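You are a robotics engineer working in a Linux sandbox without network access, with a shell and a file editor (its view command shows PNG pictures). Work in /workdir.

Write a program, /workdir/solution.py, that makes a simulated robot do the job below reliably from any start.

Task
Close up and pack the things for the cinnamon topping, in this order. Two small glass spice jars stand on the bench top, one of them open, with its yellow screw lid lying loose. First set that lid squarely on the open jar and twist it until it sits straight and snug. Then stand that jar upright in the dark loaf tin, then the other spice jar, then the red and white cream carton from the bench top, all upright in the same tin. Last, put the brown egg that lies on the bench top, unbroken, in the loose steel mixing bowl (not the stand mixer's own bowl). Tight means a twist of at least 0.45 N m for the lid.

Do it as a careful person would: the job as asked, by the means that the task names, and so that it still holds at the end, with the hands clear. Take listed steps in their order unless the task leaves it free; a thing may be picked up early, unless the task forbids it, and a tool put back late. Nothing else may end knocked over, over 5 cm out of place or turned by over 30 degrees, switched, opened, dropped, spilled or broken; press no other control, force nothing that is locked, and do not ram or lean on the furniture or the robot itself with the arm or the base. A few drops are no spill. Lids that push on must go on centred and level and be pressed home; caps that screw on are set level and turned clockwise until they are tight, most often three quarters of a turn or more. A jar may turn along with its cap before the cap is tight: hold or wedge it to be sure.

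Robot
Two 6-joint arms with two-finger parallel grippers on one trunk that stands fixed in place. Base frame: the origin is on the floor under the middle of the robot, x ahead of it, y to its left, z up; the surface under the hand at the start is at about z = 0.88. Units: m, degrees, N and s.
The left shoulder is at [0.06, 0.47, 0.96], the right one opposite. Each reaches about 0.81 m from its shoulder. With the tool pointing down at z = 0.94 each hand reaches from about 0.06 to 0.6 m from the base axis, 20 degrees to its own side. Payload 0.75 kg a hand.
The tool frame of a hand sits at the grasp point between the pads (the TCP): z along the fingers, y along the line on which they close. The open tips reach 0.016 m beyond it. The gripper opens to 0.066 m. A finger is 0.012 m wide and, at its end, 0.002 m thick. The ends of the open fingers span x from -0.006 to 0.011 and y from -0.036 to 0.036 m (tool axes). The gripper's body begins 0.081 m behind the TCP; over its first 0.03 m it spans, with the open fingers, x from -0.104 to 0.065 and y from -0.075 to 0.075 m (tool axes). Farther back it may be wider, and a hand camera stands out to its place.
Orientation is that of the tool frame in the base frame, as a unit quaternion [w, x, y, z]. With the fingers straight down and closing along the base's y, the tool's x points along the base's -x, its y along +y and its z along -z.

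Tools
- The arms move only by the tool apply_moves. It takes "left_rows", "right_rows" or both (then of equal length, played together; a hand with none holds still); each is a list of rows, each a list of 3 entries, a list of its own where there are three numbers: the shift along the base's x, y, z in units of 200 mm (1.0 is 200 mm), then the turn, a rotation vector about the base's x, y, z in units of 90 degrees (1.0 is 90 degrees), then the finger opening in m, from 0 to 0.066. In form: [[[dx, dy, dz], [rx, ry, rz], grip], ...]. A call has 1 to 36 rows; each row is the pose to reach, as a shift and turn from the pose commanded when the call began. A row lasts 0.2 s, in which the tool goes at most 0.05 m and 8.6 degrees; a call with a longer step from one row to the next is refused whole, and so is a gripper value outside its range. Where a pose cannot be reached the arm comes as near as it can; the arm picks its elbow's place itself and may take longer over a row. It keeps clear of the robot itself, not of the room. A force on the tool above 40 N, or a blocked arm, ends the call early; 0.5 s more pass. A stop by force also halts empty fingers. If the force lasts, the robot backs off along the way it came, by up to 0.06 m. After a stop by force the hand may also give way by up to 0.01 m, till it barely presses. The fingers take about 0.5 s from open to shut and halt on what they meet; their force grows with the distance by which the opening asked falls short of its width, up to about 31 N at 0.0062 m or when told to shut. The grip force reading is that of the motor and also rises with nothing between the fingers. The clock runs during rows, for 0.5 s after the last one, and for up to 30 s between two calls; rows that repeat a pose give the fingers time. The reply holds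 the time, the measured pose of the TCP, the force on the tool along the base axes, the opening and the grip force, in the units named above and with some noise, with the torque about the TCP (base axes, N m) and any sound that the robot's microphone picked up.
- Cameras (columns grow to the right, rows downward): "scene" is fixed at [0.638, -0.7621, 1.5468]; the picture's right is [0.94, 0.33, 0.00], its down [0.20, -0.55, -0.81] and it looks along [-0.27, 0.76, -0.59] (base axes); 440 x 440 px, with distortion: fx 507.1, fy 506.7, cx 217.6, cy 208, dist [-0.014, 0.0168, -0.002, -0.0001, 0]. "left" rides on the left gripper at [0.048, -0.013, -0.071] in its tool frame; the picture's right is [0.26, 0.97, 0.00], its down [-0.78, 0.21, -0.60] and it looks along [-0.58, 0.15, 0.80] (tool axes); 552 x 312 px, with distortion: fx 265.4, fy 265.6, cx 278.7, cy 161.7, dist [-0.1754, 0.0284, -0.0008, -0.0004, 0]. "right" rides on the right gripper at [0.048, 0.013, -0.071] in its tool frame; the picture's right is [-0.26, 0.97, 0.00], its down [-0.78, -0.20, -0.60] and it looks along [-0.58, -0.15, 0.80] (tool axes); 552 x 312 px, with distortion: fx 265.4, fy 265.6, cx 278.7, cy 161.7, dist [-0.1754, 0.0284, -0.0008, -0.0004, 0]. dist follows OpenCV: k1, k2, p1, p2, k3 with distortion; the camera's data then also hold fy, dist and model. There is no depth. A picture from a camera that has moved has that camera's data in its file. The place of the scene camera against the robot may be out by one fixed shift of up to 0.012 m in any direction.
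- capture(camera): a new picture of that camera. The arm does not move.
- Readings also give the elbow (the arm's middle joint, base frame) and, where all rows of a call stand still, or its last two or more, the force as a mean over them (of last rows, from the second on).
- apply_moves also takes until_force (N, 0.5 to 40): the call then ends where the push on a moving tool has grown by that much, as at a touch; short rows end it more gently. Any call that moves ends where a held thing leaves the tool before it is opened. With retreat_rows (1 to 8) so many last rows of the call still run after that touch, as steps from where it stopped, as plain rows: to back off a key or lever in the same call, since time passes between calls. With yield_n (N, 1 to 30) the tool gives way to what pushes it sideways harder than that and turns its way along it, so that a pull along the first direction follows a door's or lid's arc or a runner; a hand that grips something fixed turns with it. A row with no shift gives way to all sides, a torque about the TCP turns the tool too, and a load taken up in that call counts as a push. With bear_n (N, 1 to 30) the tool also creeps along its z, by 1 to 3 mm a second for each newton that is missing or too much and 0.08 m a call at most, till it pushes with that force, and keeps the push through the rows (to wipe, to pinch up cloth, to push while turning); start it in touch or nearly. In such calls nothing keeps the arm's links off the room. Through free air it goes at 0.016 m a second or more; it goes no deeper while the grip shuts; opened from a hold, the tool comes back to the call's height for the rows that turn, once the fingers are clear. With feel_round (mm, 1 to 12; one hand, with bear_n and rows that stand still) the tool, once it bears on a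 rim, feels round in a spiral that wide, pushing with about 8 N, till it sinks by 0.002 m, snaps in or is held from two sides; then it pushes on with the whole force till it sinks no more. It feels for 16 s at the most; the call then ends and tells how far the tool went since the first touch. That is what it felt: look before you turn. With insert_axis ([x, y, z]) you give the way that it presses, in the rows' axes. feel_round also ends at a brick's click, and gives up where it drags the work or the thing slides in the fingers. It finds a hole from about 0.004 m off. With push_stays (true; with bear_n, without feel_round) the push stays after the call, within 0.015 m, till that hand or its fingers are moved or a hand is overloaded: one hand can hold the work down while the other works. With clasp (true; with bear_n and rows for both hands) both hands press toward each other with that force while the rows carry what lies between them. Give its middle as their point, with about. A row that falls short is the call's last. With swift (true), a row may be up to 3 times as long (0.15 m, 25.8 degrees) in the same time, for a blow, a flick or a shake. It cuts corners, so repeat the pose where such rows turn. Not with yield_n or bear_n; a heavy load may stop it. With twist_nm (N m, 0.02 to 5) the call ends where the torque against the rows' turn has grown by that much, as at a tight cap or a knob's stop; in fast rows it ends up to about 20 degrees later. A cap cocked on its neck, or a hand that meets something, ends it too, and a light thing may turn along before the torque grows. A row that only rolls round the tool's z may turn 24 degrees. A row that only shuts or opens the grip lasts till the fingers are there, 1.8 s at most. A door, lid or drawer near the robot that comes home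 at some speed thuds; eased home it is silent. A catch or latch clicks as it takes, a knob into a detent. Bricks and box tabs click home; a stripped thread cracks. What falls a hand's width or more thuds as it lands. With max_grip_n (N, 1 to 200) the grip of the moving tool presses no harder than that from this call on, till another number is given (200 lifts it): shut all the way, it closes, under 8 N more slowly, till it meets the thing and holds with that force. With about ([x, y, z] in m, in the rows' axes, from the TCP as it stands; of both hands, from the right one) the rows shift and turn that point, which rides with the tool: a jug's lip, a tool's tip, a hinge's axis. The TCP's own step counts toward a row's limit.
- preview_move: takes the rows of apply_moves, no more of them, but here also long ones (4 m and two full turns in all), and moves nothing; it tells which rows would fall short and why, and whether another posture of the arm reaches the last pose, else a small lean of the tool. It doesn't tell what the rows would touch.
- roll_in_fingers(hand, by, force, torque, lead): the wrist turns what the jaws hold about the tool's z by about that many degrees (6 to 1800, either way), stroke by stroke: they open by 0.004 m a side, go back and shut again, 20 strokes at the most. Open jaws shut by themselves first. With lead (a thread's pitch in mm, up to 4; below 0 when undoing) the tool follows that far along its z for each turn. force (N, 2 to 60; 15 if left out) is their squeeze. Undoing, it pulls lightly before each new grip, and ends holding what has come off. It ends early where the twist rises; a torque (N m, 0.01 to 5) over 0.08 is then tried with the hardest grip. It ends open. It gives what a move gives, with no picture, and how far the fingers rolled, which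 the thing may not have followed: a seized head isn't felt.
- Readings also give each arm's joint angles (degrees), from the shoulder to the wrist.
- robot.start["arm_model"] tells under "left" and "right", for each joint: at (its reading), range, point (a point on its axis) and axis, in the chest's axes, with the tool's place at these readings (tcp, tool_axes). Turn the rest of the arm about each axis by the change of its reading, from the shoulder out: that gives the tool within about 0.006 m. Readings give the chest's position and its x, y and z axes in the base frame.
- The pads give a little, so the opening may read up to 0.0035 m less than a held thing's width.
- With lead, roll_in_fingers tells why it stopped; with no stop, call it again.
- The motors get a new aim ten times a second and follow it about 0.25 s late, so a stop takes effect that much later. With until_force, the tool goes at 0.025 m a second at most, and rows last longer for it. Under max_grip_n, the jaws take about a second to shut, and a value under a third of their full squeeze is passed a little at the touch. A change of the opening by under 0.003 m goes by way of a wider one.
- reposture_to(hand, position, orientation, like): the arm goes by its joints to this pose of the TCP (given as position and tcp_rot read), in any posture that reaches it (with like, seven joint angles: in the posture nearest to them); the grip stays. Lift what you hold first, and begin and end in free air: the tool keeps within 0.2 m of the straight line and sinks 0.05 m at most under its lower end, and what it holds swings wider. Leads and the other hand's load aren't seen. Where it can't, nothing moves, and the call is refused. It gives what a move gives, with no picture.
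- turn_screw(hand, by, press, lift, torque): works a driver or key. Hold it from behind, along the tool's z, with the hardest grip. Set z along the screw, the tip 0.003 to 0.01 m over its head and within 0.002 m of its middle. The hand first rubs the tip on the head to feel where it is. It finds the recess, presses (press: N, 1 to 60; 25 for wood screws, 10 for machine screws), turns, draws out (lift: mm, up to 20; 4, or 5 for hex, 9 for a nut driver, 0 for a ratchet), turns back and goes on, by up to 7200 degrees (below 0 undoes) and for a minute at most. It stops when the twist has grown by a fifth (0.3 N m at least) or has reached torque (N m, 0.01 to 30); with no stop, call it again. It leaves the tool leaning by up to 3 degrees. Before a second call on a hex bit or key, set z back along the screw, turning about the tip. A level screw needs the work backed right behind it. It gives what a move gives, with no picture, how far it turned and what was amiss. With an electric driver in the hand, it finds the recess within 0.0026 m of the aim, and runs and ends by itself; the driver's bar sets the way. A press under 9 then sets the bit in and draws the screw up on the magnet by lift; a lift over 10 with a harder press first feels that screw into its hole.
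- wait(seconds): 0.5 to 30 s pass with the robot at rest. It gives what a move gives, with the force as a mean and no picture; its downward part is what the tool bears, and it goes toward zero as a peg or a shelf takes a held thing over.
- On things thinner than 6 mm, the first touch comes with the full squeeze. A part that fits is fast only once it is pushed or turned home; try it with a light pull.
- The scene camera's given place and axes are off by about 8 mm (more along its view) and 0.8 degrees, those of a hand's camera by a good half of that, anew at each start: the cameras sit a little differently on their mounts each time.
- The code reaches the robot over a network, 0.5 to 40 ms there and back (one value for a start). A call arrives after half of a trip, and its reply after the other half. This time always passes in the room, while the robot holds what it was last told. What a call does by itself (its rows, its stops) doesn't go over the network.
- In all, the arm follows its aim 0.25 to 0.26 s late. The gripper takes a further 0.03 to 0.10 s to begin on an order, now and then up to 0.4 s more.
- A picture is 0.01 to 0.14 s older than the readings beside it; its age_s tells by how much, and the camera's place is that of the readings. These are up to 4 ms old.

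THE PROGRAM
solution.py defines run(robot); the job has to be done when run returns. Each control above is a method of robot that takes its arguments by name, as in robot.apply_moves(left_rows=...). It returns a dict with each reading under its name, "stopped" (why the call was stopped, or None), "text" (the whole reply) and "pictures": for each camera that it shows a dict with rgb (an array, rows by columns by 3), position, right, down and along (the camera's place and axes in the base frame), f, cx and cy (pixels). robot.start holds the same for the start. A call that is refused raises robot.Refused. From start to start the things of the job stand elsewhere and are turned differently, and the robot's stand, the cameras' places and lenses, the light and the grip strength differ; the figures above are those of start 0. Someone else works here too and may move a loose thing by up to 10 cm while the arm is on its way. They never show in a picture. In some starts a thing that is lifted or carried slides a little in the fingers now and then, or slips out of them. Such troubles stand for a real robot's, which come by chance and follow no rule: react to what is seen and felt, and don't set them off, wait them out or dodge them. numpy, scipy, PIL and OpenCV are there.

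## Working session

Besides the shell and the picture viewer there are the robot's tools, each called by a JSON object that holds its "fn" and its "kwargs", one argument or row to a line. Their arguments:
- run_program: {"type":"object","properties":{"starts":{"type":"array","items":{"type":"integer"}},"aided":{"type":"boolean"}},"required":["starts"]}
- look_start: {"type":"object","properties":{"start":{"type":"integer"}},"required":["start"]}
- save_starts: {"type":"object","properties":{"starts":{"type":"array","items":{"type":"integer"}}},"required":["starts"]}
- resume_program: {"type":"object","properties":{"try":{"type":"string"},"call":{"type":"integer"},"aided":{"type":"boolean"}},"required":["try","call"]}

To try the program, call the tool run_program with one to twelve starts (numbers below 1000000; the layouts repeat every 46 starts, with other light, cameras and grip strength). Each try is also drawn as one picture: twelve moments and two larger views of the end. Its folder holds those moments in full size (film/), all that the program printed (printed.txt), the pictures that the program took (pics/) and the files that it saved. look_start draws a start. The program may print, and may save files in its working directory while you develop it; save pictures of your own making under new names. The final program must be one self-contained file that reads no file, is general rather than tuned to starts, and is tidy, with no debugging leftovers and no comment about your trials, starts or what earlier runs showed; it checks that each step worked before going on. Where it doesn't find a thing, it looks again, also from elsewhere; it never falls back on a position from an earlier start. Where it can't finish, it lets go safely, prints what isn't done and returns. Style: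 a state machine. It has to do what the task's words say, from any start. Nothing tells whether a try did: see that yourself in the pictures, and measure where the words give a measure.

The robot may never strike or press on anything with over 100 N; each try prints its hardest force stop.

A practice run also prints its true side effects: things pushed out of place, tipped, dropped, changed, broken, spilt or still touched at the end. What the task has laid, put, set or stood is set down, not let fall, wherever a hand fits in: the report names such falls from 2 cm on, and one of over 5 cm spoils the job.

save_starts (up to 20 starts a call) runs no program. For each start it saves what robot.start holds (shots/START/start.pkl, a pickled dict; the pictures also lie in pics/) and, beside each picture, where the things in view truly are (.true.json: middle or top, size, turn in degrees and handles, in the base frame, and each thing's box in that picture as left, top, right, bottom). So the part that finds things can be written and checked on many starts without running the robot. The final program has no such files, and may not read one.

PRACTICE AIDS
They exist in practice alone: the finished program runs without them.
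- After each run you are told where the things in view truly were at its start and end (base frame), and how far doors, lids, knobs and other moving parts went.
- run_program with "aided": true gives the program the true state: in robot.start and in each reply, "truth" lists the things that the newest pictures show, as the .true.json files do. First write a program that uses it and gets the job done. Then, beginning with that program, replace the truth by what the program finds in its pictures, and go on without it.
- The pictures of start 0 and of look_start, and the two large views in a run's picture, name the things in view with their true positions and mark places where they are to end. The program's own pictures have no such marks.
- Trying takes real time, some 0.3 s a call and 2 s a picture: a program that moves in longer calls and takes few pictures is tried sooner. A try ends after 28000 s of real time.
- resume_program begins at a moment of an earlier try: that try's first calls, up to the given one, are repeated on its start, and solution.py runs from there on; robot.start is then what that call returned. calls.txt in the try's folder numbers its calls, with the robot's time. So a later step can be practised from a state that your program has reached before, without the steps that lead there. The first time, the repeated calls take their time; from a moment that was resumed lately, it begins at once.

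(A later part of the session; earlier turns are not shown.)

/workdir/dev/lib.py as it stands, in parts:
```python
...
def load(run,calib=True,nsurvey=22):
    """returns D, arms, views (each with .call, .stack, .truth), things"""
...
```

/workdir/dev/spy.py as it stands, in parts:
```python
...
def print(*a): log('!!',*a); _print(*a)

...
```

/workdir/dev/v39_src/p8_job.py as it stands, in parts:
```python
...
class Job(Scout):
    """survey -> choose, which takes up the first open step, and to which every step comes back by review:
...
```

```bash
cd /workdir && cat > /tmp/mm.py <<'E'
import cv2,numpy as np,json
rows=[]
for n in ['082_right','086_right','088_right','091_right','095_right','097_right','101_right','136_right','156_right','168_right','219_right','230_right']:
    p=f'runs/053_start138004/pics/{n}'
    im=cv2.imread(p+'.png'); c=json.load(open(p+'.json')); print(n,np.round(c['position'],4),np.round(c['along'],3),np.round(c['right'],3))
    im=(255*(im/255)**.7).astype(np.uint8)[0:240,130:430]; im=cv2.resize(im,None,fx=1.3,fy=1.3,interpolation=cv2.INTER_CUBIC)
    cv2.putText(im,n,(4,18),0,.6,(0,255,0),2); rows.append(im)
cv2.imwrite('m1.png',np.vstack([np.hstack(rows[i:i+4]) for i in range(0,len(rows),4)]))
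E
python3 /tmp/mm.py; cat dev/b.sh; grep -n "def sight" -A28 solution.py; grep -n "def lid_goals\|def seats\|def on_jar" -A14 solution.py; grep -n "def choose" -A62 solution.py; ls dev
```

```text
082_right [ 0.2552 -0.1995  1.0755] [ 0.418  0.468 -0.778] [-0.709  0.704  0.043]
086_right [ 0.2184 -0.4311  1.2199] [ 0.572  0.635 -0.518] [-0.685  0.718  0.123]
088_right [ 0.2383 -0.177   1.0824] [ 0.552  0.173 -0.816] [-0.265  0.964  0.025]
091_right [ 0.2639 -0.0869  1.0353] [ 0.544  0.171 -0.821] [-0.26   0.965  0.029]
095_right [ 0.2626 -0.0854  0.9705] [ 0.55   0.166 -0.818] [-0.257  0.966  0.024]
097_right [ 0.2626 -0.0868  1.0926] [ 0.55   0.175 -0.817] [-0.264  0.964  0.028]
101_right [ 0.2389 -0.1772  1.0928] [ 0.543  0.173 -0.822] [-0.268  0.963  0.026]
136_right [ 0.2385 -0.1797  1.0923] [ 0.556  0.18  -0.811] [-0.268  0.963  0.03 ]
156_right [ 0.2547 -0.2013  1.0861] [ 0.397  0.441 -0.805] [-0.707  0.706  0.038]
168_right [ 0.2567 -0.2001  1.0933] [ 0.388  0.432 -0.814] [-0.708  0.705  0.037]
219_right [ 0.2528 -0.2009  1.0879] [ 0.396  0.443 -0.805] [-0.713  0.7    0.035]
230_right [ 0.2532 -0.2026  1.0967] [ 0.393  0.43  -0.813] [-0.705  0.709  0.034]
#!/bin/bash
# b.sh: build the program with recorder and spy;  b.sh final: without
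cd /workdir
if [ "$1" = final ]; then cat src/p[1-9]*.py > solution.py; else cat src/p[1-9]*.py dev/rec.py dev/spy.py $1 > solution.py; fi
python3 -c "import solution" && python3 -m pyflakes solution.py 2>/dev/null | head
1367:    def sight(self, name, views):
1368-        """Measure anew where a thing is, near its last place. Returns whether it is seen there."""
1369-        seen = self.refit(name, views)
1370-        there = self.confirms(name, views, seen)
1371-        if there:
1372-            self.things[name] = seen if seen.score > self.SEEN else self.things[name]
1373-            self.lost.discard(name)
1374-        return there
1375-
1376-    def stays(self, name, views, lenient=True):
1377-        """Whether the views show a thing in its place. What lies in the bowl may have rolled a little."""
1378-        if name in self.room.within("bowl")[1:]:
1379-            if max(self.marked(name, views, aside) for aside in [0.0, *ring(0.02, 0.0, 8)]) > 0.4:
1380-                return True
1381-        return self.confirms(name, views, self.refit(name, views, 0.007), lenient)
1382-
1383-    def find(self, name, views, nearby=True):
1384-        """Look for a thing in the views, near its last place or all over the bench. Returns whether it is found."""
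1385-        known = self.things.get(name)
1386-        shape = known.shape if known else SHAPES[name]
1387-        others = self.room.others(*self.room.within(name)) if known else self.room.others()
1388-        plan = Plan(views, self.room.bench, *((known.middle()[:2], (0.26, 0.26)) if nearby else ()))
1389-        found = [thing for rest in shape.rests() for thing in plan.find(shape, others, rest)]
1390-        if known:
1391-            found.append(self.refit(name, views))
1392-        if known and name == "lid":
1393-            found.append(fit(Thing(LID, self.room.seat()), views, bench_moves(0.012, 0.0, 0.003)))
1394-        found = [thing for thing in found if thing.score > shape.chance_anywhere + (0.0 if thing.upright() else 0.1)]
1395-        if not found:
1549:    def choose(self):
1550-        """Take up the first step that is still open."""
1551-        if any(self.attempts["seek " + name] < 2 for name in self.lost):
1552-            return self.seek
1553-        if not self.tight:
1554-            return self.choose_capping()
1555-        for name in TIN_SLOTS:
1556-            if not self.packed(name):
1557-                return self.begin(Errand(name, lambda: tin_goals(self.room, name), "tin"))
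1558-        if not self.is_in("egg", "bowl"):
1559-            return self.choose_egg()
1560-        if not self.bowl_at_home():
1561-            return self.begin(Errand("bowl", self.bowl_back_goals, None))
1562-        return None
1563-
1564:    def choose_capping(self):
1565-        """From when the lid is seen on the neck, it and the jar count as one thing."""
1566-        jar = self.things["open jar"]
1567-        if self.turned is not None and "lid" in self.things and self.room.lid_on_jar():
1568-            jar.shape = LIDDED_JAR
1569-            del self.things["lid"]
1570-        if not jar.upright() or capping_costs(self.room, self.holder, self.turner, jar.pose[None, :3, 3])[0] > 14:
1571-            return self.begin(self.jar_to_edge())
1572-        return self.begin(Errand("lid", self.neck_goals, "open jar")) if "lid" in self.things else self.hold_jar
1573-
1574:    def choose_egg(self):
1575-        """A bowl that is too far off, or in the egg's way, is slid nearer first and slid back afterward."""
1576-        room, hand, bowl = self.room, self.turner, self.things["bowl"]
1577-        in_reach = plan_egg_release(hand, 0.006 * UP, bowl)[2] < 8
1578-        if (in_reach and np.isfinite(pick_costs(room, hand, "egg").min())) or self.attempts["bowl"] > 3:
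1579-            return self.begin(Errand("egg", None, "bowl"))
1580-        near_goals = bowl_near_goals(room, hand)
1581-        if near_goals[1].min() > 25 and not self.attempts["egg"]:
1582-            return self.begin(self.aside("egg"))
1583-        if self.bowl_home is None:
1584-            self.bowl_home = bowl.pose[:3, 3].copy()
1585-        return self.begin(Errand("bowl", lambda: near_goals, None))
1586-
1587-    def begin(self, errand):
1588-        """Plan how to pick a thing so that it can be brought to its goal, or else a detour that makes it easier."""
1589-        self.attempts[errand.name] += 1
1590-        if self.attempts[errand.name] > self.MOST_ATTEMPTS or self.lost & {errand.name, errand.destination}:
1591-            return self.give_up
1592-        self.errand, self.transfer = errand, self.plan(errand)
1593-        limit = self.AWKWARD.get(errand.name, np.inf) if self.attempts[errand.name] < 3 else np.inf
1594-        if not self.transfer or self.transfer.cost > limit:
1595-            for detour in [self.aside(errand.name)] + ([] if self.transfer else self.make_room(errand.name)):
1596-                transfer = self.plan(detour)
1597-                if transfer:
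1598-                    self.errand, self.transfer = detour, transfer
1599-                    break
1600-        if not self.transfer:
1601-            raise Setback(f"there is no way to move the {errand.name}")
1602-        self.hand, self.attempts["carry"] = self.transfer.hand, 0
1603-        return self.find_neck if self.errand.destination == "open jar" else self.pick
1604-
1605-    def plan(self, errand):
1606-        if errand.goals:
1607-            return plan_transfer(self.room, self.hands, errand.name, *errand.goals())
1608-        costs = pick_costs(self.room, self.turner, "egg")
1609-        best = costs.argmin()
1610-        return Transfer(costs[best], self.turner, GRIPS[EGG].poses[best]) if np.isfinite(costs[best]) else None
1611-
1612-    def aside(self, name, step=None):
1613-        """To put a thing on the bench a step away, as a rule toward the side from which it is best handled."""
1614-        place, side = self.things[name].middle(), 0.2 if name in ("other jar", "carton") else -0.2
1615-        place += [0.0, np.clip(side - place[1], -0.05, 0.05), 0.0] if step is None else step
1616-        return Errand(name, lambda: bench_goals(self.room, self.hands, name, place), None)
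1617-
1618-    def make_room(self, name):
1619-        """Errands that take loose things away from beside a thing, the nearest first."""
1620-        offsets = {other: (thing.middle() - self.things[name].middle()) * [1, 1, 0]
1621-                   for other, thing in self.things.items()
1622-                   if not (other == name or other in self.lost or thing.shape.hollow or self.packed(other))}
1623-        return [self.jar_to_edge() if other == "open jar" and not self.tight else self.aside(other, 0.1 * unit(offset))
1624-                for other, offset in sorted(offsets.items(), key=lambda item: norm(item[1])) if norm(offset) < 0.13]
1625-
1626-    def jar_to_edge(self):
1627-        return Errand("open jar", lambda: capping_goals(self.room, self.holder, self.turner), None)
1628-
1629-    def neck_goals(self):
1630-        return standing_goals(self.room, "lid", [self.room.seat()[:3, 3]], [0.0], skip=["open jar"])
1631-
1632-    def bowl_back_goals(self):
1633-        way_out = unit(self.things["bowl"].pose[:3, 3] - self.bowl_home)
1634-        left_over = np.array([0.0, 0.01, 0.02, 0.03])
1635-        return bowl_goals(self.room, self.bowl_home + left_over[:, None] * way_out, 100 * left_over)
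1636-
_all.py
_res.py
b.sh
base0.py
bowls.pkl
bx.sh
cache
ctx.sh
design.py
e1.py
ed.py
endpics.py
err_004_start0.pkl
err_004_start3.pkl
err_004_start7.pkl
exp
exp_stick.py
fin.py
final_v38.py
final_v39.py
fitm.py
fitm2.py
full.py
geo.py
inj1.py
inj2.py
inj3.py
js.py
lag.py
lay.py
lays.py
lib.py
like.pkl
loads.pkl
m1.png
m2.png
mkreplay.py
mkstick.py
mksurv.py
mlog.py
montage.py
moved.py
notes.py
o0.txt
o1.txt
plot.py
pose_004_start0.pkl
pose_004_start3.pkl
pose_004_start7.pkl
rec.py
resume.py
sfm.py
show.py
spy.py
stays.pkl
stop.py
sumrun.py
surv
sv.py
sweep0.pkl
sweep1.pkl
t10.py
t11.py
t12.py
t13.py
t14.py
t15.py
t16.py
t17.py
t18.py
t19.py
t2.py
t20.py
t21.py
t22.py
t23.py
t24.py
t25.py
t26.py
t27.py
t28.py
t29.py
t3.py
t30.py
t31.py
t32.py
t33.py
t4.py
t40.py
t41.py
t42.py
t43.py
t44.py
t45.py
t46.py
t47.py
t48.py
t49.py
t5.py
t50.py
t51.py
t52.py
t53.py
t53.sh
t54.py
t55.py
t56.py
t57.py
t58.py
t59.py
t6.py
t60.py
t61.py
t62.py
t63.py
t64.py
t65.py
t66.py
t67.py
t68.py
t69.py
t7.py
t70.py
t71.py
t72.py
t73.py
t74.py
t75.py
t76.py
t8.py
t9.py
t_cal.py
t_ik.py
v1.py
v21
v23_src
v25_src
v30_src
v32_src
v34_src
v36_src
v37_src
v38_src
v39_src
x1.py
x_torque.py
```

View /workdir/m1.png

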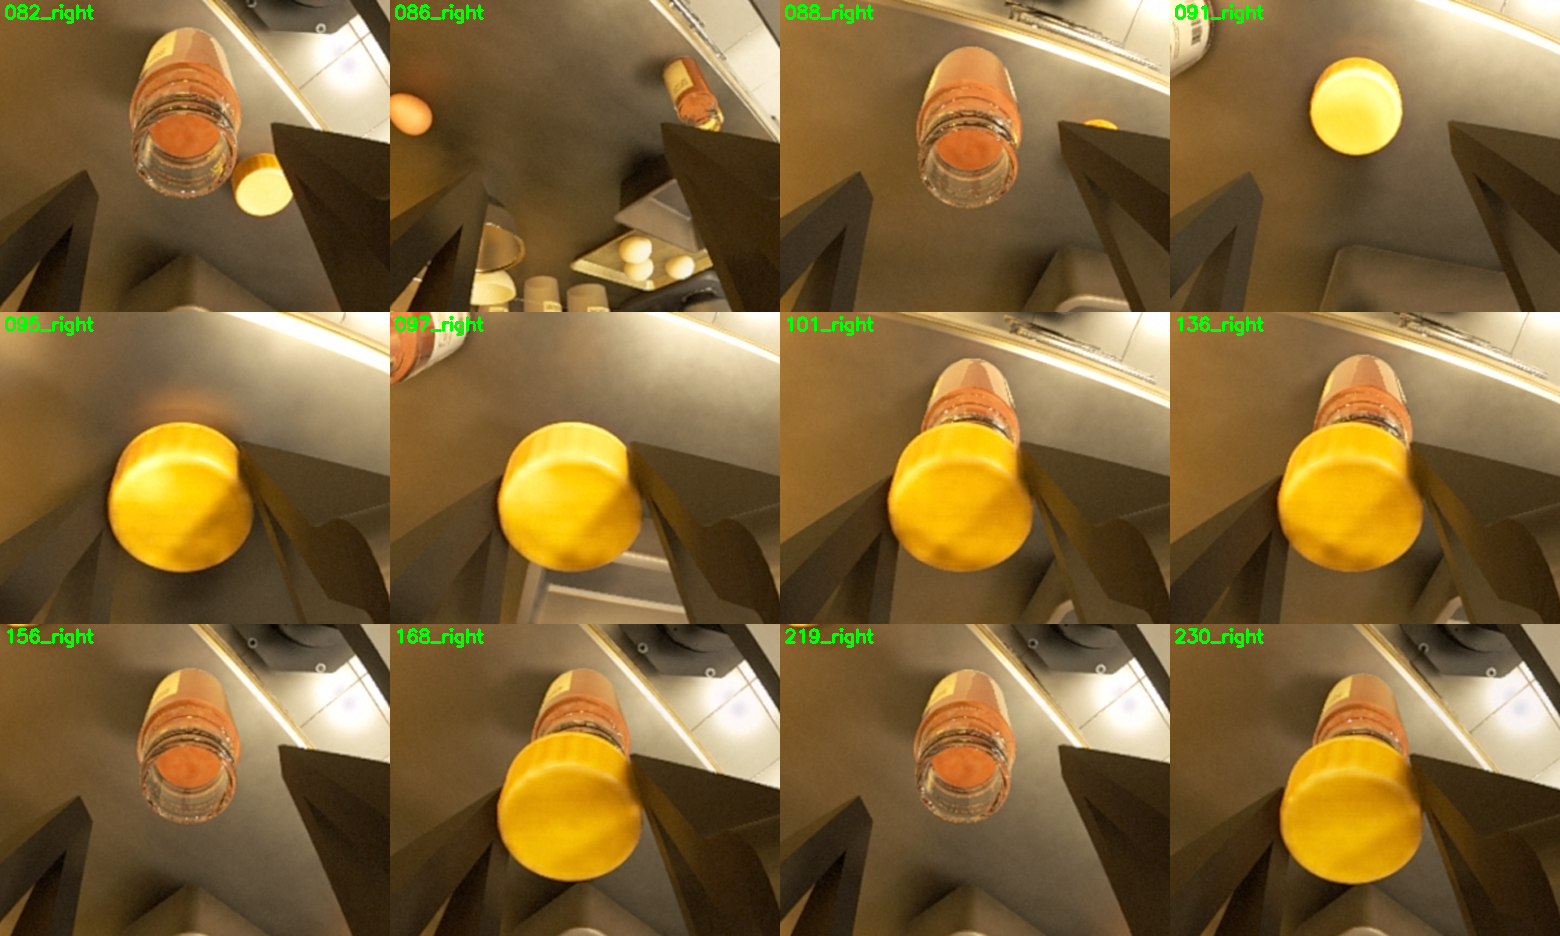

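```bash
cd /workdir && cat dev/spy.py | head -120; cat dev/rec.py | head -60; cat dev/notes.py | head -30; grep -n "^SEAT\|^LID \|^LID=\|^OPEN_JAR" solution.py; grep -n "    def approach" -A26 solution.py;  grep -n "    def settle" -A22 solution.py
```

```text
# ======== development spy (not part of the final program) ========
import time as _time
_NAMES={id(v):k for k,v in list(globals().items()) if isinstance(v,Shape)}
def _snap(job): return {n:(_NAMES[id(t.shape)],t.pose.copy(),float(t.score)) for n,t in job.things.items()}
def _fmt(t): return f"{t.pose[:3,3].round(4)} tilt{np.degrees(np.arccos(np.clip(t.pose[2,2],-1,1))):.0f} s{t.score:.2f}"
_last=[None]; _fit=fit
def fit(*a,**k):
    _last[0]=_fit(*a,**k); return _last[0]
_look=Hand.look
def _lk(self):
    v=_look(self); v.call=len(REC.calls); _truth(); return v
Hand.look=_lk
_TR={}
def _truth():
    for t in REC.truth or []:
        if 'centre' not in t or t['name'] not in ('lid','spice jar','single cream carton','egg','loaf tin','steel mixing bowl'): continue
        c=np.array(t['centre']+[t.get('tilt',0)/1000]); L=_TR.setdefault(t['name']+str(t['size'][0]),[])
        if not L or min(norm(c-o) for o in L)>.0025:
            if len(REC.calls)>50: log('      truth',t['name'],t['centre'],t.get('yaw'),t.get('tilt'))
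            L.append(c)
def _wrap(cls,n,after=None,before=None):
    f=getattr(cls,n)
    def g(self,*a,**k):
        b=before(self,*a,**k) if before else None
        r=f(self,*a,**k)
        if after: after(self,r,b,*a,**k)
        return r
    g.__name__=n; setattr(cls,n,g)
def _note(job,kind,name,views,thing):
    REC.notes.append(dict(kind=kind,name=name,call=len(REC.calls),views=[v.call for v in views],shape=_NAMES[id(thing.shape)],pose=thing.pose.copy(),score=float(thing.score),things=_snap(job),bench=job.room.bench,edge=job.room.edge,errors={h.name:h.arm.errors for h in job.hands}))
def _state(n):
    def b(self):
        log('==',n,self.errand.name if self.errand else '',f'real {_time.time()-_T0:.0f}s')
        if n=='pick':
            t=self.transfer; a=self.things[self.errand.name].pose@t.grasp
            log('   plan',t.hand.name,f'cost {t.cost:.1f} lean {np.degrees(np.arccos(np.clip(-a[2,2],-1,1))):.0f} h {t.grasp[2,3]:.3f} q',np.degrees(t.hand.arm.postures(a)[0]).round(0),'goal',None if t.goal is None else t.goal[:3,3])
        if n=='choose': REC.saves[len(REC.calls)]=_save(self)
        if n=='choose' and 'survey' not in _TR:
            _TR['survey']=[]; log('   bench',self.room.bench,'edge',self.room.edge)
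    _wrap(Job,n,before=b)
_T0=_time.time()
for _n in [n for n,f in vars(Job).items() if n in 'survey seek review choose pick carry set_down slide carry_egg hold_jar tighten release_jar recover give_up find_neck'.split()+globals().get('_MORE',[])]: _state(_n)
def _sight(self,r,b,name,views,*a,**k):
    s=_TR['sight'][0]; log('   sight',name,[v.call for v in views][-6:],'d',((s.pose-b)[:3,3]*1000).round(1),_fmt(s),'' if r else 'NOT SEEN'); _note(self,'sight',name,views,s)
_wrap(Scout,'sight',_sight,lambda self,name,*a,**k:self.things[name].pose.copy())
def _find(self,r,b,name,views,*a,**k):
    log('   find',name,len(views),_fmt(self.things[name]) if r else 'NOT FOUND')
    if r: _note(self,'find',name,views,self.things[name])
_wrap(Scout,'find',_find)
def _refit(self,r,b,name,views,shift=0.012):
    if shift==0.007: _TR['stay']=[r]
    if shift==0.012: _TR['stay']=[]; _TR['sight']=[r]
    if shift==0.03 and _TR['stay']:
        s=_TR['stay'][0]; _note(self,'track',name,views,s)
        if name==self.errand.name or name==self.errand.destination or s.score<.45 or r.score>s.score+.08: log('   track',name,[v.call for v in views],'d',((s.pose-self.things[name].pose)[:3,3]*1000).round(0),f'{s.score:.2f} wide',((r.pose-self.things[name].pose)[:3,3]*1000).round(0),f'{r.score:.2f}')
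_wrap(Scout,'refit',_refit)
_wrap(Scout,'search',before=lambda self,name,*a:log('   SEARCH',name,*a))
_wrap(Scout,'stays',lambda self,r,b,name,views,**k:(not r or k) and log('   stays',name,r,[v.call for v in views],f"{_TR['stay'][0].score:.2f}" if _TR.get('stay') else '','mark',round(float(self.marked(name,views)),2)))
def _load(self,r,b,hand,view):
    views=[view]
    d=np.linalg.inv(hand.grasp); o=np.linalg.inv(b); t=self.things[hand.load]
    log('   load',hand.load,[v.call for v in views],'w',hand.width(),'slid(tool)',((apply(d,t.shape.middle)-apply(o,t.shape.middle))*1000).round(1),np.degrees(difference(d,o)[1]).round(1),_fmt(t),'print',_TR.pop('print',['-'])[0],f'sank {r*1000:.0f}'); _note(self,'load',hand.load,views,t)
_sbp=slide_by_print
def slide_by_print(*a):
    r=_sbp(*a); _TR['print']=[None if r is None else round(r*1000)]; return r
_wrap(Scout,'track_load',_load,lambda self,hand,view:hand.grasp)
def _run_(self,r,b,path,**k):
    d=difference(self.pose(),self.arm.forward(path[-1])); rd=self.readings; n=self.name
    if len(REC.calls)>50: log('     ',n[0],self.pose()[:3,3].round(4),'err',(d[0]*1000).round(1),f'{np.degrees(norm(d[1])):.1f}','F',np.array(rd[n+'_wrist_force']).round(0),'w',self.width(),'' if k.get('free',True) else 'press',r or '')
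_wrap(Hand,'follow',_run_)
_wrap(Hand,'set_grip',lambda self,r,b,o,**k:log('      grip',self.name[0],o,'w',self.width(),self.readings[self.name+'_grasp_force'],self.pose()[:3,3].round(4),r or ''))
_wrap(Job,'spin',lambda self,r,b,*a,**k:log('      spin',a,'q5',np.degrees(self.turner.read_angles()[5]).round(1),self.turner.pose()[:3,3].round(4),'Tz',self.torque(),self.readings['left_wrist_torque'][2],'w',self.turner.width(),(r or '')[:40]))
_print=print
def print(*a): log('!!',*a); _print(*a)

def _save(job):
    simple={k:v for k,v in vars(job).items() if isinstance(v,(bool,int,float,type(None),np.ndarray,collections.Counter,set)) and k!='hand'}
    return _pickle.dumps(dict(simple=simple,things=_snap(job),room={k:v for k,v in vars(job.room).items() if k!='things'},readings={k:v for k,v in job.readings.items() if k.startswith(('left','right'))},
        hands=[dict(aim=h.aim,grip=h.grip,load=h.load,grasp=h.grasp) for h in job.hands],arms=[dict(vars(h.arm)) for h in job.hands]))
_RESUME=None
_init=Job.__init__
def _init2(self,robot):
    if _RESUME:
        import base64,zlib
        S,start=_pickle.loads(zlib.decompress(base64.b64decode(_RESUME))); S=_pickle.loads(S); robot.start=start; robot.calls+=[('skip',{},{},[])]*_CALL
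    _init(self,robot)
    if _RESUME:
        vars(self).update(S['simple']); vars(self.room).update(S['room']); self.readings.update(S['readings'])
        self.things.update({k:Thing(globals()[s],p,sc) for k,(s,p,sc) in S['things'].items()})
        for h,a,b in zip(self.hands,S['hands'],S['arms']): vars(h).update(a); vars(h.arm).update(b)
        self.survey=self.choose
Job.__init__=_init2
def _tight(self,r,b): log('   turned',self.turned,'tight',self.tight)
_wrap(Job,'tighten',_tight)


# ======== development recorder (not part of the final program) ========
import pickle as _pickle, builtins as _b, traceback as _tb, sys as _sys
class _Rec:
    def __init__(s,robot):
        s._r=robot; s.start=robot.start; s.Refused=robot.Refused; s.calls=[]; s.truth=robot.start.get('truth'); s.t=0; s.notes=[]; s.saves={}
    def __getattr__(s,n):
        f=getattr(s._r,n)
        def g(**kw):
            r=f(**kw); s.truth=r.get('truth',s.truth); s.t=r.get('time',s.t)
            fr=_sys._getframe(1); st=[]
            while fr and len(st)<7: st.append(fr.f_code.co_name); fr=fr.f_back
            c=dict(r); c['pictures']={k:{**p,'rgb':cv2.imencode('.png',np.asarray(p['rgb']))[1]} for k,p in r.get('pictures',{}).items()}
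            s.calls.append((n,kw,c,st)); return r
        return g
_run=run; _F=None; REC=None
def log(*a):
    _b.print(f'[{len(REC.calls)} {REC.t:.0f}s]',*a,file=_F,flush=True)
def run(robot):
    global _F,REC
    np.set_printoptions(precision=4,suppress=True,linewidth=200)
    REC=_Rec(robot); _F=open('out.txt','w')
    try: _run(REC)
    except Exception:
        log(_tb.format_exc()); raise
    finally:
        _F.close(); _pickle.dump(dict(start=dict(REC.start),calls=REC.calls,notes=REC.notes,saves=REC.saves),open('log.pkl','wb'))
"""notes.py RUN [filter ...]: crops of the fits in a run. filter: name or call or lo-hi or 'low'"""
from lib import *
import _all
def open_run(run):
    run=glob.glob(f'/workdir/runs/{run}*')[0].split('/')[-1] if not os.path.exists(f'/workdir/runs/{run}') else run
    D,arms,V=load(run,calib=False)
    if D['notes']:
        for h,e in D['notes'][-1]['errors'].items(): arms[h].errors=e
        for v in V: v.update(); v.fingers=v.finger_mask(4)
    return D,arms,{v.call:v for v in V}
def things_of(n): return {k:Thing(getattr(_all,s),p.copy(),sc) for k,(s,p,sc) in n['things'].items()}
if __name__=='__main__':
    D,arms,V=open_run(sys.argv[1]); ims=[]; fl=sys.argv[2:]
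    names=[f for f in fl if not f[0].isdigit() and f!='low']; rng=[tuple(map(int,(f+'-'+f).split('-')[:2])) for f in fl if f[0].isdigit()]
    for n in D['notes']:
        if names and n['name'].replace(' ','') not in names: continue
        if rng and not any(lo<=n['call']<=hi for lo,hi in rng): continue
        if 'low' in fl and n['score']>.45: continue
        T=things_of(n); th=Thing(getattr(_all,n['shape']),n['pose']); oth=[t for k,t in T.items() if k!=n['name']]
        vs=sorted([V[c] for c in n['views'] if V[c].may_show(th)],key=lambda v:norm(v.position-th.middle()))[:3]
        for v in vs: ims.append(label(crop(v,th,oth,230,1.5),f"{n['call']}/{v.call}{v.arm.name[0]} {n['kind'][0]} {n['name']} {n['score']:.2f}"))
    print(len(ims)); cv2.imwrite('/workdir/m1.png',mont(ims[:35],7))
class Lazy(dict):
    def __init__(s,run):
        run=run if os.path.exists(f'/workdir/runs/{run}') else glob.glob(f'/workdir/runs/{run}*')[0].split('/')[-1]
        s.D=D=pickle.load(open(f'/workdir/runs/{run}/log.pkl','rb')); s.arms={h:Arm(h,D['start']) for h in HANDS}; rd=dict(D['start']); s.R=[]
        for n,kw,r,st in D['calls']:
            if n!='capture' and 'time' in r: rd={**rd,**r}
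            s.R.append(rd)
        for h,e in D['notes'][-1]['errors'].items(): s.arms[h].errors=e
367:SEAT = 0.089  # the lower rim of a lid that sits loose on the open jar, over the jar's foot
437:LID = Shape([lid_part(0.0)], [(0.0195, 0.0)], mark=("yellow", 0.012, 0.018), chance=(0.28, 0.43))
438:OPEN_JAR = Shape([JAR_BODY, JAR_NECK], [(0.0215, 0.0)], mark=("brown", 0.063, 0.018))
812:    def approach(self, goal, way, tolerance):
813-        """Go along a way to a pose, the last bit by itself, and settle there. Returns whether the way was free."""
814-        def still_to_go():
815-            return difference(goal, self.pose())[0] @ way
816-
817-        if still_to_go() > 0.025:
818-            self.move(shifted(goal, -0.012 * way), step=0.012)
819-        for limit in (0.025, 0.008, 0.006, 0.006):
820-            if still_to_go() > limit:
821-                return False
822-            self.settle(goal, tolerance, 1)
823-        return True
824-
825-    def set_grip(self, opening, **options):
826-        self.grip = opening
827-        return self.play([self.aim] * 2, **options)
828-
829-
830-# ---------------------------------------------------------------------------------------------
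831-# Room for the hand
832-# ---------------------------------------------------------------------------------------------
833-
834-def finger_spheres(opening):
835-    """The fingers as rows of (x, y, z, radius) in the tool frame."""
836-    spheres = []
837-    for z in (0.013, 0.004, -0.006, -0.018, -0.032, -0.048, -0.068):
838-        radius, low, high = (np.interp(-z, [-0.016, 0.045, 0.085], values) for values in
804:    def settle(self, goal, tolerance, tries=2):
805-        """Correct the pose until it is within the tolerance."""
806-        for _ in range(tries):
807-            shift, rotation = difference(goal, self.pose())
808-            if norm(shift) < tolerance and norm(rotation) < 10 * tolerance:
809-                break
810-            self.move(goal)
811-
812-    def approach(self, goal, way, tolerance):
813-        """Go along a way to a pose, the last bit by itself, and settle there. Returns whether the way was free."""
814-        def still_to_go():
815-            return difference(goal, self.pose())[0] @ way
816-
817-        if still_to_go() > 0.025:
818-            self.move(shifted(goal, -0.012 * way), step=0.012)
819-        for limit in (0.025, 0.008, 0.006, 0.006):
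820-            if still_to_go() > limit:
821-                return False
822-            self.settle(goal, tolerance, 1)
823-        return True
824-
825-    def set_grip(self, opening, **options):
826-        self.grip = opening
```

```bash
cd /workdir && cat > dev/short.py <<'E'

Job.MOST_SETBACKS = 3
Job.hold_jar = Job.give_up
E
grep -n "MOST_SETBACKS" -B8 -A6 src/p8*.py | sed -n 18,60p; dev/b.sh dev/short.py
```

```text
38-        state = self.survey
39-        while state:
40-            try:
41-                state = state()
42-            except Exception as trouble:  # a failed check, a refused call or a fault: none may leave the hands shut
43-                print(f"{type(trouble).__name__} in {state.__name__}: {trouble}")
44-                self.attempts["recovery"] += 1
45:                state = self.recover if self.attempts["recovery"] <= self.MOST_SETBACKS else self.give_up
46-        print("Not done: " + "; ".join(self.steps_left()) if self.steps_left() else "The job is done.")
47-
48-    def is_in(self, name, vessel):
49-        return name in self.things and vessel in self.things and self.things[vessel].holds(self.things[name])
50-
51-    def packed(self, name):
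```

{"fn": "run_program", "kwargs": {
  "starts": [138004],
  "aided": true
}}

```text
start 138004: the program ran to its end; ended at 192 s after 95 calls; force stops 0; side effects: none; picture: runs/054_start138004/film.png
truly, at the start (base frame, m): spice jar middle [0.406, -0.211, 0.93], turned 83.0 degrees; tin top [0.44, 0.05, 0.884], turned -90.0 degrees; spice jar middle [0.316, 0.168, 0.93], turned -139.0 degrees; single cream carton middle [0.373, 0.26, 0.946], turned 4.0 degrees; egg middle [0.524, -0.385, 0.9], turned 165.0 degrees; lid middle [0.316, 0.168, 0.974], turned -139.0 degrees; lid middle [0.373, 0.26, 1.011], turned 4.0 degrees; lid middle [0.31, -0.07, 0.889], turned -90.0 degrees; loaf tin middle [0.44, 0.05, 0.915], turned -90.0 degrees; raw bun middle [0.616, 0.13, 0.902]; steel mixing bowl middle [0.674, -0.231, 0.927], turned -82.0 degrees
truly, at the end (base frame, m): spice jar middle [0.294, -0.157, 0.93], turned 98.0 degrees; tin top [0.44, 0.05, 0.884], turned -90.0 degrees; spice jar middle [0.316, 0.168, 0.93], turned -139.0 degrees; single cream carton middle [0.373, 0.26, 0.946], turned 4.0 degrees; egg middle [0.524, -0.385, 0.9], turned 165.0 degrees; lid middle [0.373, 0.26, 1.011], turned 4.0 degrees; lid middle [0.316, 0.168, 0.974], turned -139.0 degrees; lid middle [0.294, -0.157, 0.977], turned -90.0 degrees; baking tray middle [0.384, -0.703, 0.893], turned -82.0 degrees; raw bun middle [0.62, 0.315, 0.905]
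truly, parts that move: top steel cabinet drawer slides from 0 (shut) to 475 (open) mm: 0 at the start, 0 to 0 on the way, 0 at the end; second steel cabinet drawer slides from 0 (shut) to 475 (open) mm: 0 at the start, 0 to 0 on the way, 0 at the end
Not done: screw the lid on tight; stand the open jar in the tin; stand the other jar in the tin; stand the carton in the tin; put the egg in the bowl unharmed
```

```bash
cd /workdir && cp dev/final_v39.py solution.py; cut -c1-170 runs/054*/out.txt | awk '/== find_neck/{f=1} f' | head -110
```

```text
[69 160s] == find_neck lid real 252s
[70 164s]       r [ 0.2947 -0.1607  1.0102] err [ 1.3  0.3 -0.7] 0.6 F [2. 0. 6.] w 0.0593  
[71 164s]    sight open jar [71] d [-0.5  0.6  0.3] [ 0.2929 -0.1604  0.8801] tilt0 s0.69 
[71 164s] == pick lid real 258s
[71 164s]    plan right cost 5.5 lean 0 h 0.017 q [58. 27. 83.  0. 70. 28.] goal [ 0.2934 -0.161   0.9688]
[72 168s]       r [ 0.3107 -0.0705  0.9605] err [-1.3  1.1  0.2] 0.3 F [1. 2. 6.] w 0.0593  
[73 168s]    sight lid [73] d [-2.3 -1.1  1.4] [ 0.3097 -0.0727  0.8797] tilt0 s0.74 
[74 170s]       r [ 0.3106 -0.0734  0.909 ] err [ 0.9 -0.7  0.3] 0.4 F [1. 4. 6.] w 0.0593  
[75 171s]       r [ 0.3105 -0.0722  0.8965] err [ 0.8  0.5 -0.2] 0.1 F [3. 3. 6.] w 0.0593  
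[76 172s]       grip r 0.0 w 0.0377 31.5 [ 0.3104 -0.072   0.8961] 
[78 175s]       r [ 0.311  -0.0724  1.0209] err [-1.  -0.8  1.1] 0.3 F [-3. -3. -8.] w 0.0377  
[78 175s] == carry lid real 276s
[79 175s]       truth lid [0.31, -0.069, 1.014] -90.0 0
[79 175s]    load lid [79] w 0.0377 slid(tool) [-0.4  0.1  0.6] [ 0.  -0.9 -0. ] [ 0.3106 -0.0725  1.0039] tilt1 s0.60 print - sank 1
[80 175s]    track open jar [79, 80] d [ 1.  0. -1.] 0.62 wide [ 1.  0. -1.] 0.61
[81 177s]       r [ 0.2922 -0.1587  1.02  ] err [-1.4  1.4 -0.9] 0.5 F [10. 15.  4.] w 0.0377  
[82 177s]       truth lid [0.291, -0.156, 1.013] -90.0 1
[82 177s]    load lid [82] w 0.0377 slid(tool) [ 0.1  0.2 -0.4] [0. 1. 0.] [ 0.2911 -0.1591  1.0034] tilt1 s0.56 print - sank -0
[83 177s]    track open jar [83] d [ 2. -2.  1.] 0.50 wide [ 2. -3.  1.] 0.50
[83 177s] == set_down lid real 285s
[84 178s]       r [ 0.2951 -0.1611  1.0027] err [ 1.4 -0.8 -1. ] 0.2 F [10. 12.  2.] w 0.0377  
[85 180s]       r [ 0.2932 -0.1599  1.003 ] err [-0.5  0.4 -0.7] 0.3 F [ 9. 10. -0.] w 0.0377  
[86 181s]       r [ 0.2946 -0.1602  0.9907] err [0.9 0.1 2. ] 0.2 F [1. 2. 6.] w 0.0377 press 
[87 182s]       r [ 0.2941 -0.1606  0.9845] err [ 0.5 -0.3  1.8] 0.2 F [2. 2. 9.] w 0.0377 press 
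[88 184s]       r [ 0.295  -0.1596  0.9846] err [1.4 0.7 6.8] 0.4 F [ 6.  7. 19.] w 0.0377 press 
[90 186s]       grip r 0.051699999999999996 w 0.0517 0.1 [ 0.2949 -0.1601  0.985 ] 
[91 188s]       r [ 0.2955 -0.1605  1.0615] err [ 0.6 -0.4  1.6] 0.3 F [-0. -1. -8.] w 0.0517  
[91 188s] == review lid real 303s
[92 188s]       truth lid [0.294, -0.157, 0.977] -90.0 0
[93 192s]       r [ 0.2694 -0.3808  1.1706] err [-0.6 -0.8  0.6] 0.4 F [ 9.  3. 10.] w 0.0517  
[95 192s]    sight lid [92, 95] d [ 1.1  0.1 -0.6] [ 0.294  -0.1604  0.9685] tilt0 s0.77 
[95 192s]    track lid [92, 95] d [ 0.  0. -0.] 0.78 wide [ 0.  0. -1.] 0.77
[95 192s] == choose lid real 311s
[95 192s] == give_up lid real 311s
[95 192s] !! Not done: screw the lid on tight; stand the open jar in the tin; stand the other jar in the tin; stand the carton in the tin; put the egg in the bowl unharme
```

```bash
cd /workdir && cat > solution.py <<'E'
def run(robot):
    s = robot.start
    print({k: s[k] for k in ("time", "right_position", "right_tcp_rot", "right_wrist_force", "right_width")})
    for cam in ("right", "left", "scene"):
        r = robot.capture(camera=cam)
        print(cam, [(t["name"], t.get("centre"), t.get("tilt")) for t in r["truth"] if t["name"] in ("lid", "spice jar")])
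E
```

```text
(no output)
```

{"fn": "resume_program", "kwargs": {
  "try": "053_start138004",
  "call": 86,
  "aided": true
}}

```text
start 138004: the program ran to its end; ended at 181 s after 3 calls; force stops 0; side effects: cinnamon/cap is still touched; picture: runs/055_start138004/film.png
truly, at the start (base frame, m): spice jar middle [0.406, -0.211, 0.93], turned 83.0 degrees; tin top [0.44, 0.05, 0.884], turned -90.0 degrees; spice jar middle [0.316, 0.168, 0.93], turned -139.0 degrees; single cream carton middle [0.373, 0.26, 0.946], turned 4.0 degrees; egg middle [0.524, -0.385, 0.9], turned 165.0 degrees; lid middle [0.316, 0.168, 0.974], turned -139.0 degrees; lid middle [0.373, 0.26, 1.011], turned 4.0 degrees; lid middle [0.31, -0.07, 0.889], turned -90.0 degrees; loaf tin middle [0.44, 0.05, 0.915], turned -90.0 degrees; raw bun middle [0.616, 0.13, 0.902]; steel mixing bowl middle [0.674, -0.231, 0.927], turned -82.0 degrees
truly, at the end (base frame, m): spice jar middle [0.292, -0.157, 0.93], turned 99.0 degrees; tin top [0.44, 0.05, 0.884], turned -90.0 degrees; spice jar middle [0.316, 0.168, 0.93], turned -139.0 degrees; single cream carton middle [0.373, 0.26, 0.946], turned 4.0 degrees; egg middle [0.524, -0.385, 0.9], turned 165.0 degrees; lid middle [0.288, -0.16, 0.989], turned -90.0 degrees; lid middle [0.373, 0.26, 1.011], turned 4.0 degrees; loaf tin middle [0.44, 0.05, 0.915], turned -90.0 degrees; lid middle [0.316, 0.168, 0.974], turned -139.0 degrees; top steel cabinet drawer middle [0.514, -0.005, 0.745], slid to 0.0 (shut 0.0, open 0.475); steel mixing bowl middle [0.674, -0.231, 0.927], turned -82.0 degrees; raw bun middle [0.616, 0.13, 0.902]
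truly, parts that move: top steel cabinet drawer slides from 0 (shut) to 475 (open) mm: 0 at the start, 0 to 0 on the way, 0 at the end; second steel cabinet drawer slides from 0 (shut) to 475 (open) mm: 0 at the start, 0 to 0 on the way, 0 at the end
{'time': 181.1, 'right_position': [0.2866, -0.1611, 0.9965], 'right_tcp_rot': [0.003, -0.26, 0.965, 0.023], 'right_wrist_force': [5.6, 9.3, 22.1], 'right_width': 0.038}
right [('spice jar', [0.292, -0.157, 0.93], 2), ('spice jar', [0.316, 0.168, 0.93], 0), ('lid', [0.288, -0.16, 0.989], 2), ('lid', [0.373, 0.26, 1.011], 0), ('lid', [0.316, 0.168, 0.974], 0)]
left [('spice jar', [0.292, -0.157, 0.93], 2), ('spice jar', [0.316, 0.168, 0.93], 0), ('lid', [0.288, -0.16, 0.989], 2), ('lid', [0.373, 0.26, 1.011], 0), ('lid', [0.316, 0.168, 0.974], 0)]
scene [('spice jar', [0.292, -0.157, 0.93], 2), ('spice jar', [0.316, 0.168, 0.93], 0), ('lid', [0.288, -0.16, 0.989], 2), ('lid', [0.373, 0.26, 1.011], 0), ('lid', [0.316, 0.168, 0.974], 0)]
```

```bash
cd /workdir && cp solution.py dev/probe.py; cp dev/final_v39.py solution.py; grep -n "^def ring" -A6 solution.py; sed -n 355,372p solution.py; grep -n "JAR_NECK =" -B2 -A4 solution.py; grep -n "def lid_part" -A8 solution.py; grep -n "    def move" -A30 solution.py
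```

```text
103:def ring(radius, height, count=36):
104-    angles = np.arange(count) * 2 * np.pi / count
105-    return np.stack([radius * np.cos(angles), radius * np.sin(angles), np.full(count, height)], 1)
106-
107-
108-# ---------------------------------------------------------------------------------------------
109-# The model of an arm and of its camera
            errors = errors - spread * np.linalg.solve(normal, slopes.T @ (misses * weights) + errors / spread)
        misses = gaps(errors)
    for view in views:
        view.fingers = view.finger_mask(4)
    return int((np.abs(misses) < 0.7).sum())


# ---------------------------------------------------------------------------------------------
# The shapes of the things, each standing on the origin of its own frame
# ---------------------------------------------------------------------------------------------

FLOOR = 0.004  # the bottom of a vessel, over the bench
SEAT = 0.089  # the lower rim of a lid that sits loose on the open jar, over the jar's foot


def lathe(profile, half_x=0.0, half_y=0.0):
    """Points of a body: a profile of (radius, height) swept round a rectangle, or round a point."""
    rings = [ring(radius, height, 32) @ turn(UP * np.pi / 32).T for radius, height in profile]
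429-
430-JAR_BODY = Part(lathe([(0.014, 0.0), (0.0217, 0.008), (0.0217, 0.074)]), heights=(-1.0, 0.072))
431:JAR_NECK = Part(lathe([(0.0165, 0.082), (0.0165, 0.0995)]), heights=(0.084, 1.0))
432-TIN_CORE = (0.106, 0.046)
433-TIN_PROFILE = [(-0.046, 0.002), (-0.001, 0.002), (0.013, 0.068), (0.018, 0.068)]
434-BOWL_PROFILE = [(0.0, 0.002), (0.038, 0.002), (0.059, 0.019), (0.076, 0.044), (0.086, 0.072),
435-                (0.09, 0.093), (0.094, 0.093)]
419:def lid_part(height):
420-    return Part(lathe([(0.0192, height), (0.0192, height + 0.017), (0.0182, height + 0.018)]), "yellow")
421-
422-
423-def egg_points():
424-    """The egg lies along x with its pointed end a little down."""
425-    angles = np.linspace(0.1, np.pi - 0.1, 13)
426-    standing = lathe(zip(0.021 * np.sin(angles) * (1 - 0.15 * np.cos(angles)), 0.0285 * np.cos(angles)))
427-    return standing[:, [2, 0, 1]] @ turn([0.0, 0.14, 0.0]).T + 0.0195 * UP
788:    def move(self, *goals, step=0.03, step_degrees=6.0, **options):
789-        path = self.joint_path(goals, step, step_degrees)
790-        if path is None:
791-            raise Setback(f"the {self.name} arm cannot reach a pose")
792-        self.run(path, **options)
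793-
794-    def run(self, path, **options):
795-        if self.follow(path, **options):
796-            raise Setback(f"the {self.name} arm was stopped: {self.readings['stopped']}")
797-
798-    def dip(self, level, **options):
799-        """Bring the tool to a level by an arc about the shoulder, which works even at full stretch."""
800-        angles, arm = self.angles(), self.pose()[:3, 3] - self.arm.shoulder
801-        rise = level - self.pose()[2, 3]
802-        self.run(np.linspace(angles, angles + rise / norm(arm[:2]) * RISE, int(abs(rise) / 0.012) + 3), **options)
803-
804-    def settle(self, goal, tolerance, tries=2):
805-        """Correct the pose until it is within the tolerance."""
806-        for _ in range(tries):
807-            shift, rotation = difference(goal, self.pose())
808-            if norm(shift) < tolerance and norm(rotation) < 10 * tolerance:
809-                break
810-            self.move(goal)
811-
812-    def approach(self, goal, way, tolerance):
813-        """Go along a way to a pose, the last bit by itself, and settle there. Returns whether the way was free."""
814-        def still_to_go():
815-            return difference(goal, self.pose())[0] @ way
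816-
817-        if still_to_go() > 0.025:
818-            self.move(shifted(goal, -0.012 * way), step=0.012)
```

```bash
cd /workdir && python3 - <<'E'
import json,glob,numpy as np,os
for run,hi in (('053_start138004',240),('054_start138004',110)):
    print(run)
    for j in sorted(glob.glob(f'runs/{run}/pics/*_right.json')):
        n=int(os.path.basename(j)[:3]) if os.path.basename(j)[3]=='_' else 999
        if not 55<=n<=hi: continue
        c=json.load(open(j)); R=np.array([c['right'],c['down'],c['along']]).T
        M=np.array([[-0.26,0.97,0],[-0.78,-0.20,-0.60],[-0.58,-0.15,0.80]]).T
        T=R@np.linalg.inv(M); print(' ',n,np.round(np.array(c['position'])-T@[0.048,0.013,-0.071],4),np.round(T[:,2],3))
E
grep -n "bench\|sight open jar\|load open" runs/054*/out.txt | cut -c1-190 | head; grep -n "    def refit" -A26 solution.py; grep -n "    def resting" -A14 solution.py; uptime
```

```text
053_start138004
  56 [ 0.4213 -0.1916  1.1793] [ 0.089  0.151 -0.984]
  59 [ 0.2986 -0.19    1.2403] [ 0.213  0.146 -0.966]
  64 [ 0.4045 -0.2133  1.0025] [-0.031  0.031 -0.999]
  70 [ 0.4049 -0.2127  0.9299] [-0.022  0.026 -0.999]
  72 [ 0.4058 -0.2123  0.9432] [-0.032  0.027 -0.999]
  76 [ 0.2869 -0.1642  0.9476] [-0.029  0.02  -0.999]
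  82 [ 0.2903 -0.1608  1.0063] [-0.005  0.058 -0.998]
  86 [ 0.2672 -0.3772  1.1726] [ 0.19   0.34  -0.921]
  88 [ 0.2842 -0.1631  1.0101] [-0.029  0.019 -0.999]
  91 [ 0.309  -0.0732  0.9625] [-0.04   0.02  -0.999]
  95 [ 0.3083 -0.072   0.898 ] [-0.033  0.017 -0.999]
  97 [ 0.3082 -0.0728  1.0202] [-0.032  0.022 -0.999]
  101 [ 0.2839 -0.1633  1.02  ] [-0.04   0.016 -0.999]
  136 [ 0.2847 -0.1652  1.0204] [-0.023  0.026 -0.999]
  139 [ 0.3006 -0.268   1.0211] [-0.013  0.044 -0.999]
  149 [ 0.3031 -0.2673  0.9719] [ 0.     0.053 -0.999]
  154 [ 0.2646 -0.377   1.1718] [ 0.057  0.097 -0.994]
  156 [ 0.2879 -0.1649  1.0147] [-0.031  0.024 -0.999]
  158 [ 0.3    -0.2687  0.9635] [-0.025  0.026 -0.999]
  162 [ 0.3038 -0.2684  0.8974] [-0.026  0.024 -0.999]
  165 [ 0.2994 -0.2686  1.0217] [-0.029  0.03  -0.999]
  168 [ 0.2891 -0.1646  1.0211] [-0.042  0.012 -0.999]
  200 [ 0.2879 -0.1658  1.0196] [-0.043  0.017 -0.999]
  203 [ 0.3019 -0.2684  1.0205] [-0.027  0.027 -0.999]
  213 [ 0.301  -0.267   0.9729] [-0.021  0.034 -0.999]
  216 [ 0.2669 -0.3773  1.1712] [ 0.056  0.099 -0.993]
  219 [ 0.2859 -0.1644  1.0165] [-0.029  0.022 -0.999]
  221 [ 0.3024 -0.2696  0.963 ] [-0.028  0.029 -0.999]
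  225 [ 0.3018 -0.269   0.898 ] [-0.022  0.025 -0.999]
  227 [ 0.3018 -0.2678  1.0234] [-0.033  0.026 -0.999]
  230 [ 0.286  -0.1673  1.0246] [-0.038  0.011 -0.999]
054_start138004
  56 [ 0.4221 -0.1917  1.1797] [ 0.091  0.15  -0.984]
  59 [ 0.2991 -0.1895  1.2403] [ 0.215  0.15  -0.965]
  64 [ 0.4045 -0.2136  1.002 ] [-0.033  0.032 -0.999]
  69 [ 0.4037 -0.2136  0.9293] [-0.023  0.03  -0.999]
  71 [ 0.4042 -0.214   0.9413] [-0.033  0.023 -0.999]
  74 [ 0.2885 -0.1637  0.9481] [-0.033  0.016 -0.999]
  82 [ 0.2892 -0.1604  1.0043] [-0.017  0.041 -0.999]
  86 [ 0.2672 -0.3768  1.1745] [ 0.186  0.324 -0.928]
  88 [ 0.2908 -0.1607  1.0123] [-0.037  0.029 -0.999]
  90 [ 0.3075 -0.071   0.9626] [-0.032  0.017 -0.999]
  95 [ 0.3076 -0.0726  0.8984] [-0.031  0.013 -0.999]
  97 [ 0.3078 -0.073   1.0231] [-0.032  0.019 -0.999]
  100 [ 0.2882 -0.1583  1.0222] [-0.046  0.005 -0.999]
10:[47 99s]    bench 0.8783046674706056 edge 0.255
13:[50 136s]    sight open jar [50] d [-0.6 -0.3  0.7] [ 0.4062 -0.2142  0.879 ] tilt0 s0.66 
20:[56 142s]    load open jar [56] w 0.0414 slid(tool) [0.6 0.4 0.8] [ 0.  -0.4 -0. ] [ 0.4059 -0.2153  0.8902] tilt0 s0.64 print 0 sank 1
23:[59 147s]    load open jar [59] w 0.0414 slid(tool) [ 0.2 -0.3 -0.3] [ 0.  -0.1  0. ] [ 0.2912 -0.1644  0.8976] tilt0 s0.63 print 0 sank -0
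32:[69 160s]    sight open jar [66, 68, 69] d [2.4 4.  1.5] [ 0.2934 -0.161   0.8798] tilt0 s0.74 
37:[71 164s]    sight open jar [71] d [-0.5  0.6  0.3] [ 0.2929 -0.1604  0.8801] tilt0 s0.69 
1341:    def refit(self, name, views, shift=0.012):
1342-        thing = self.room.resting(name)
1343-        degrees = 800 * shift if thing.shape.symmetry or not thing.upright() else 0.0
1344-        rounds = (1.0, 0.3, 0.08) if shift < 0.02 else (1.0, 0.4, 0.15, 0.04)
1345-        return fit(thing, views, bench_moves(shift, degrees, 0.003), self.room.others(name), rounds)
1346-
1347-    def marked(self, name, views, aside=0.0):
1348-        """How much more of a thing's colour shows where it should than round about."""
1349-        thing = self.things[name]
1350-        if not thing.shape.mark:
1351-            return 0.0
1352-        colour, height, radius = thing.shape.mark
1353-
1354-        def share(view, size):
1355-            pixels = view.project(apply(thing.pose, height * UP) + aside + ring(size * radius, 0.0, 12))
1356-            shown = view.shows(pixels, view.fingers)
1357-            return sample(view.colours[colour], pixels[None])[0] @ shown / max(shown.sum(), 4)
1358-
1359-        return max(np.median([share(view, 0.5) - share(view, 2.4) for view in views]), 0.0)
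1360-
1361-    def confirms(self, name, views, seen, lenient=True):
1362-        """Whether a fit near a thing's place shows it there. Each needless search for it lowers the bar."""
1363-        least = seen.shape.chance - 0.06 * lenient * self.false_alarms[name]
1364-        return (seen.score + 0.3 * self.marked(name, views) > least
1365-                and seen.score > self.refit(name, views, 0.03).score - 0.15)
1366-
1367-    def sight(self, name, views):
918:    def resting(self, name):
919-        """A thing at the height at which it rests on the bench, in a vessel or on the jar."""
920-        thing = self.things[name]
921-        level = FLOOR * any(other.holds(thing) for other in self.others(name))
922-        if name == "lid" and self.lid_on_jar():
923-            level = SEAT
924-        return Thing(thing.shape, shifted(thing.pose, (self.bench + level - thing.foot()) * UP), thing.score)
925-
926-    def above_bench(self, points):
927-        """How far points are from the bench, and from the robot's ledge that lies before and below it."""
928-        height = points[..., 2] - self.bench
929-        beside = np.hypot(np.maximum(self.edge - points[..., 0], 0.0), np.maximum(height, 0.0))
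930-        return np.minimum(np.where(beside > 0, beside, height), height + self.LEDGE)
931-
932-    def gaps(self, poses, spheres, skip=(), bench=True):
 13:46:03 up 22:20,  0 users,  load average: 0.00, 0.04, 0.34
```

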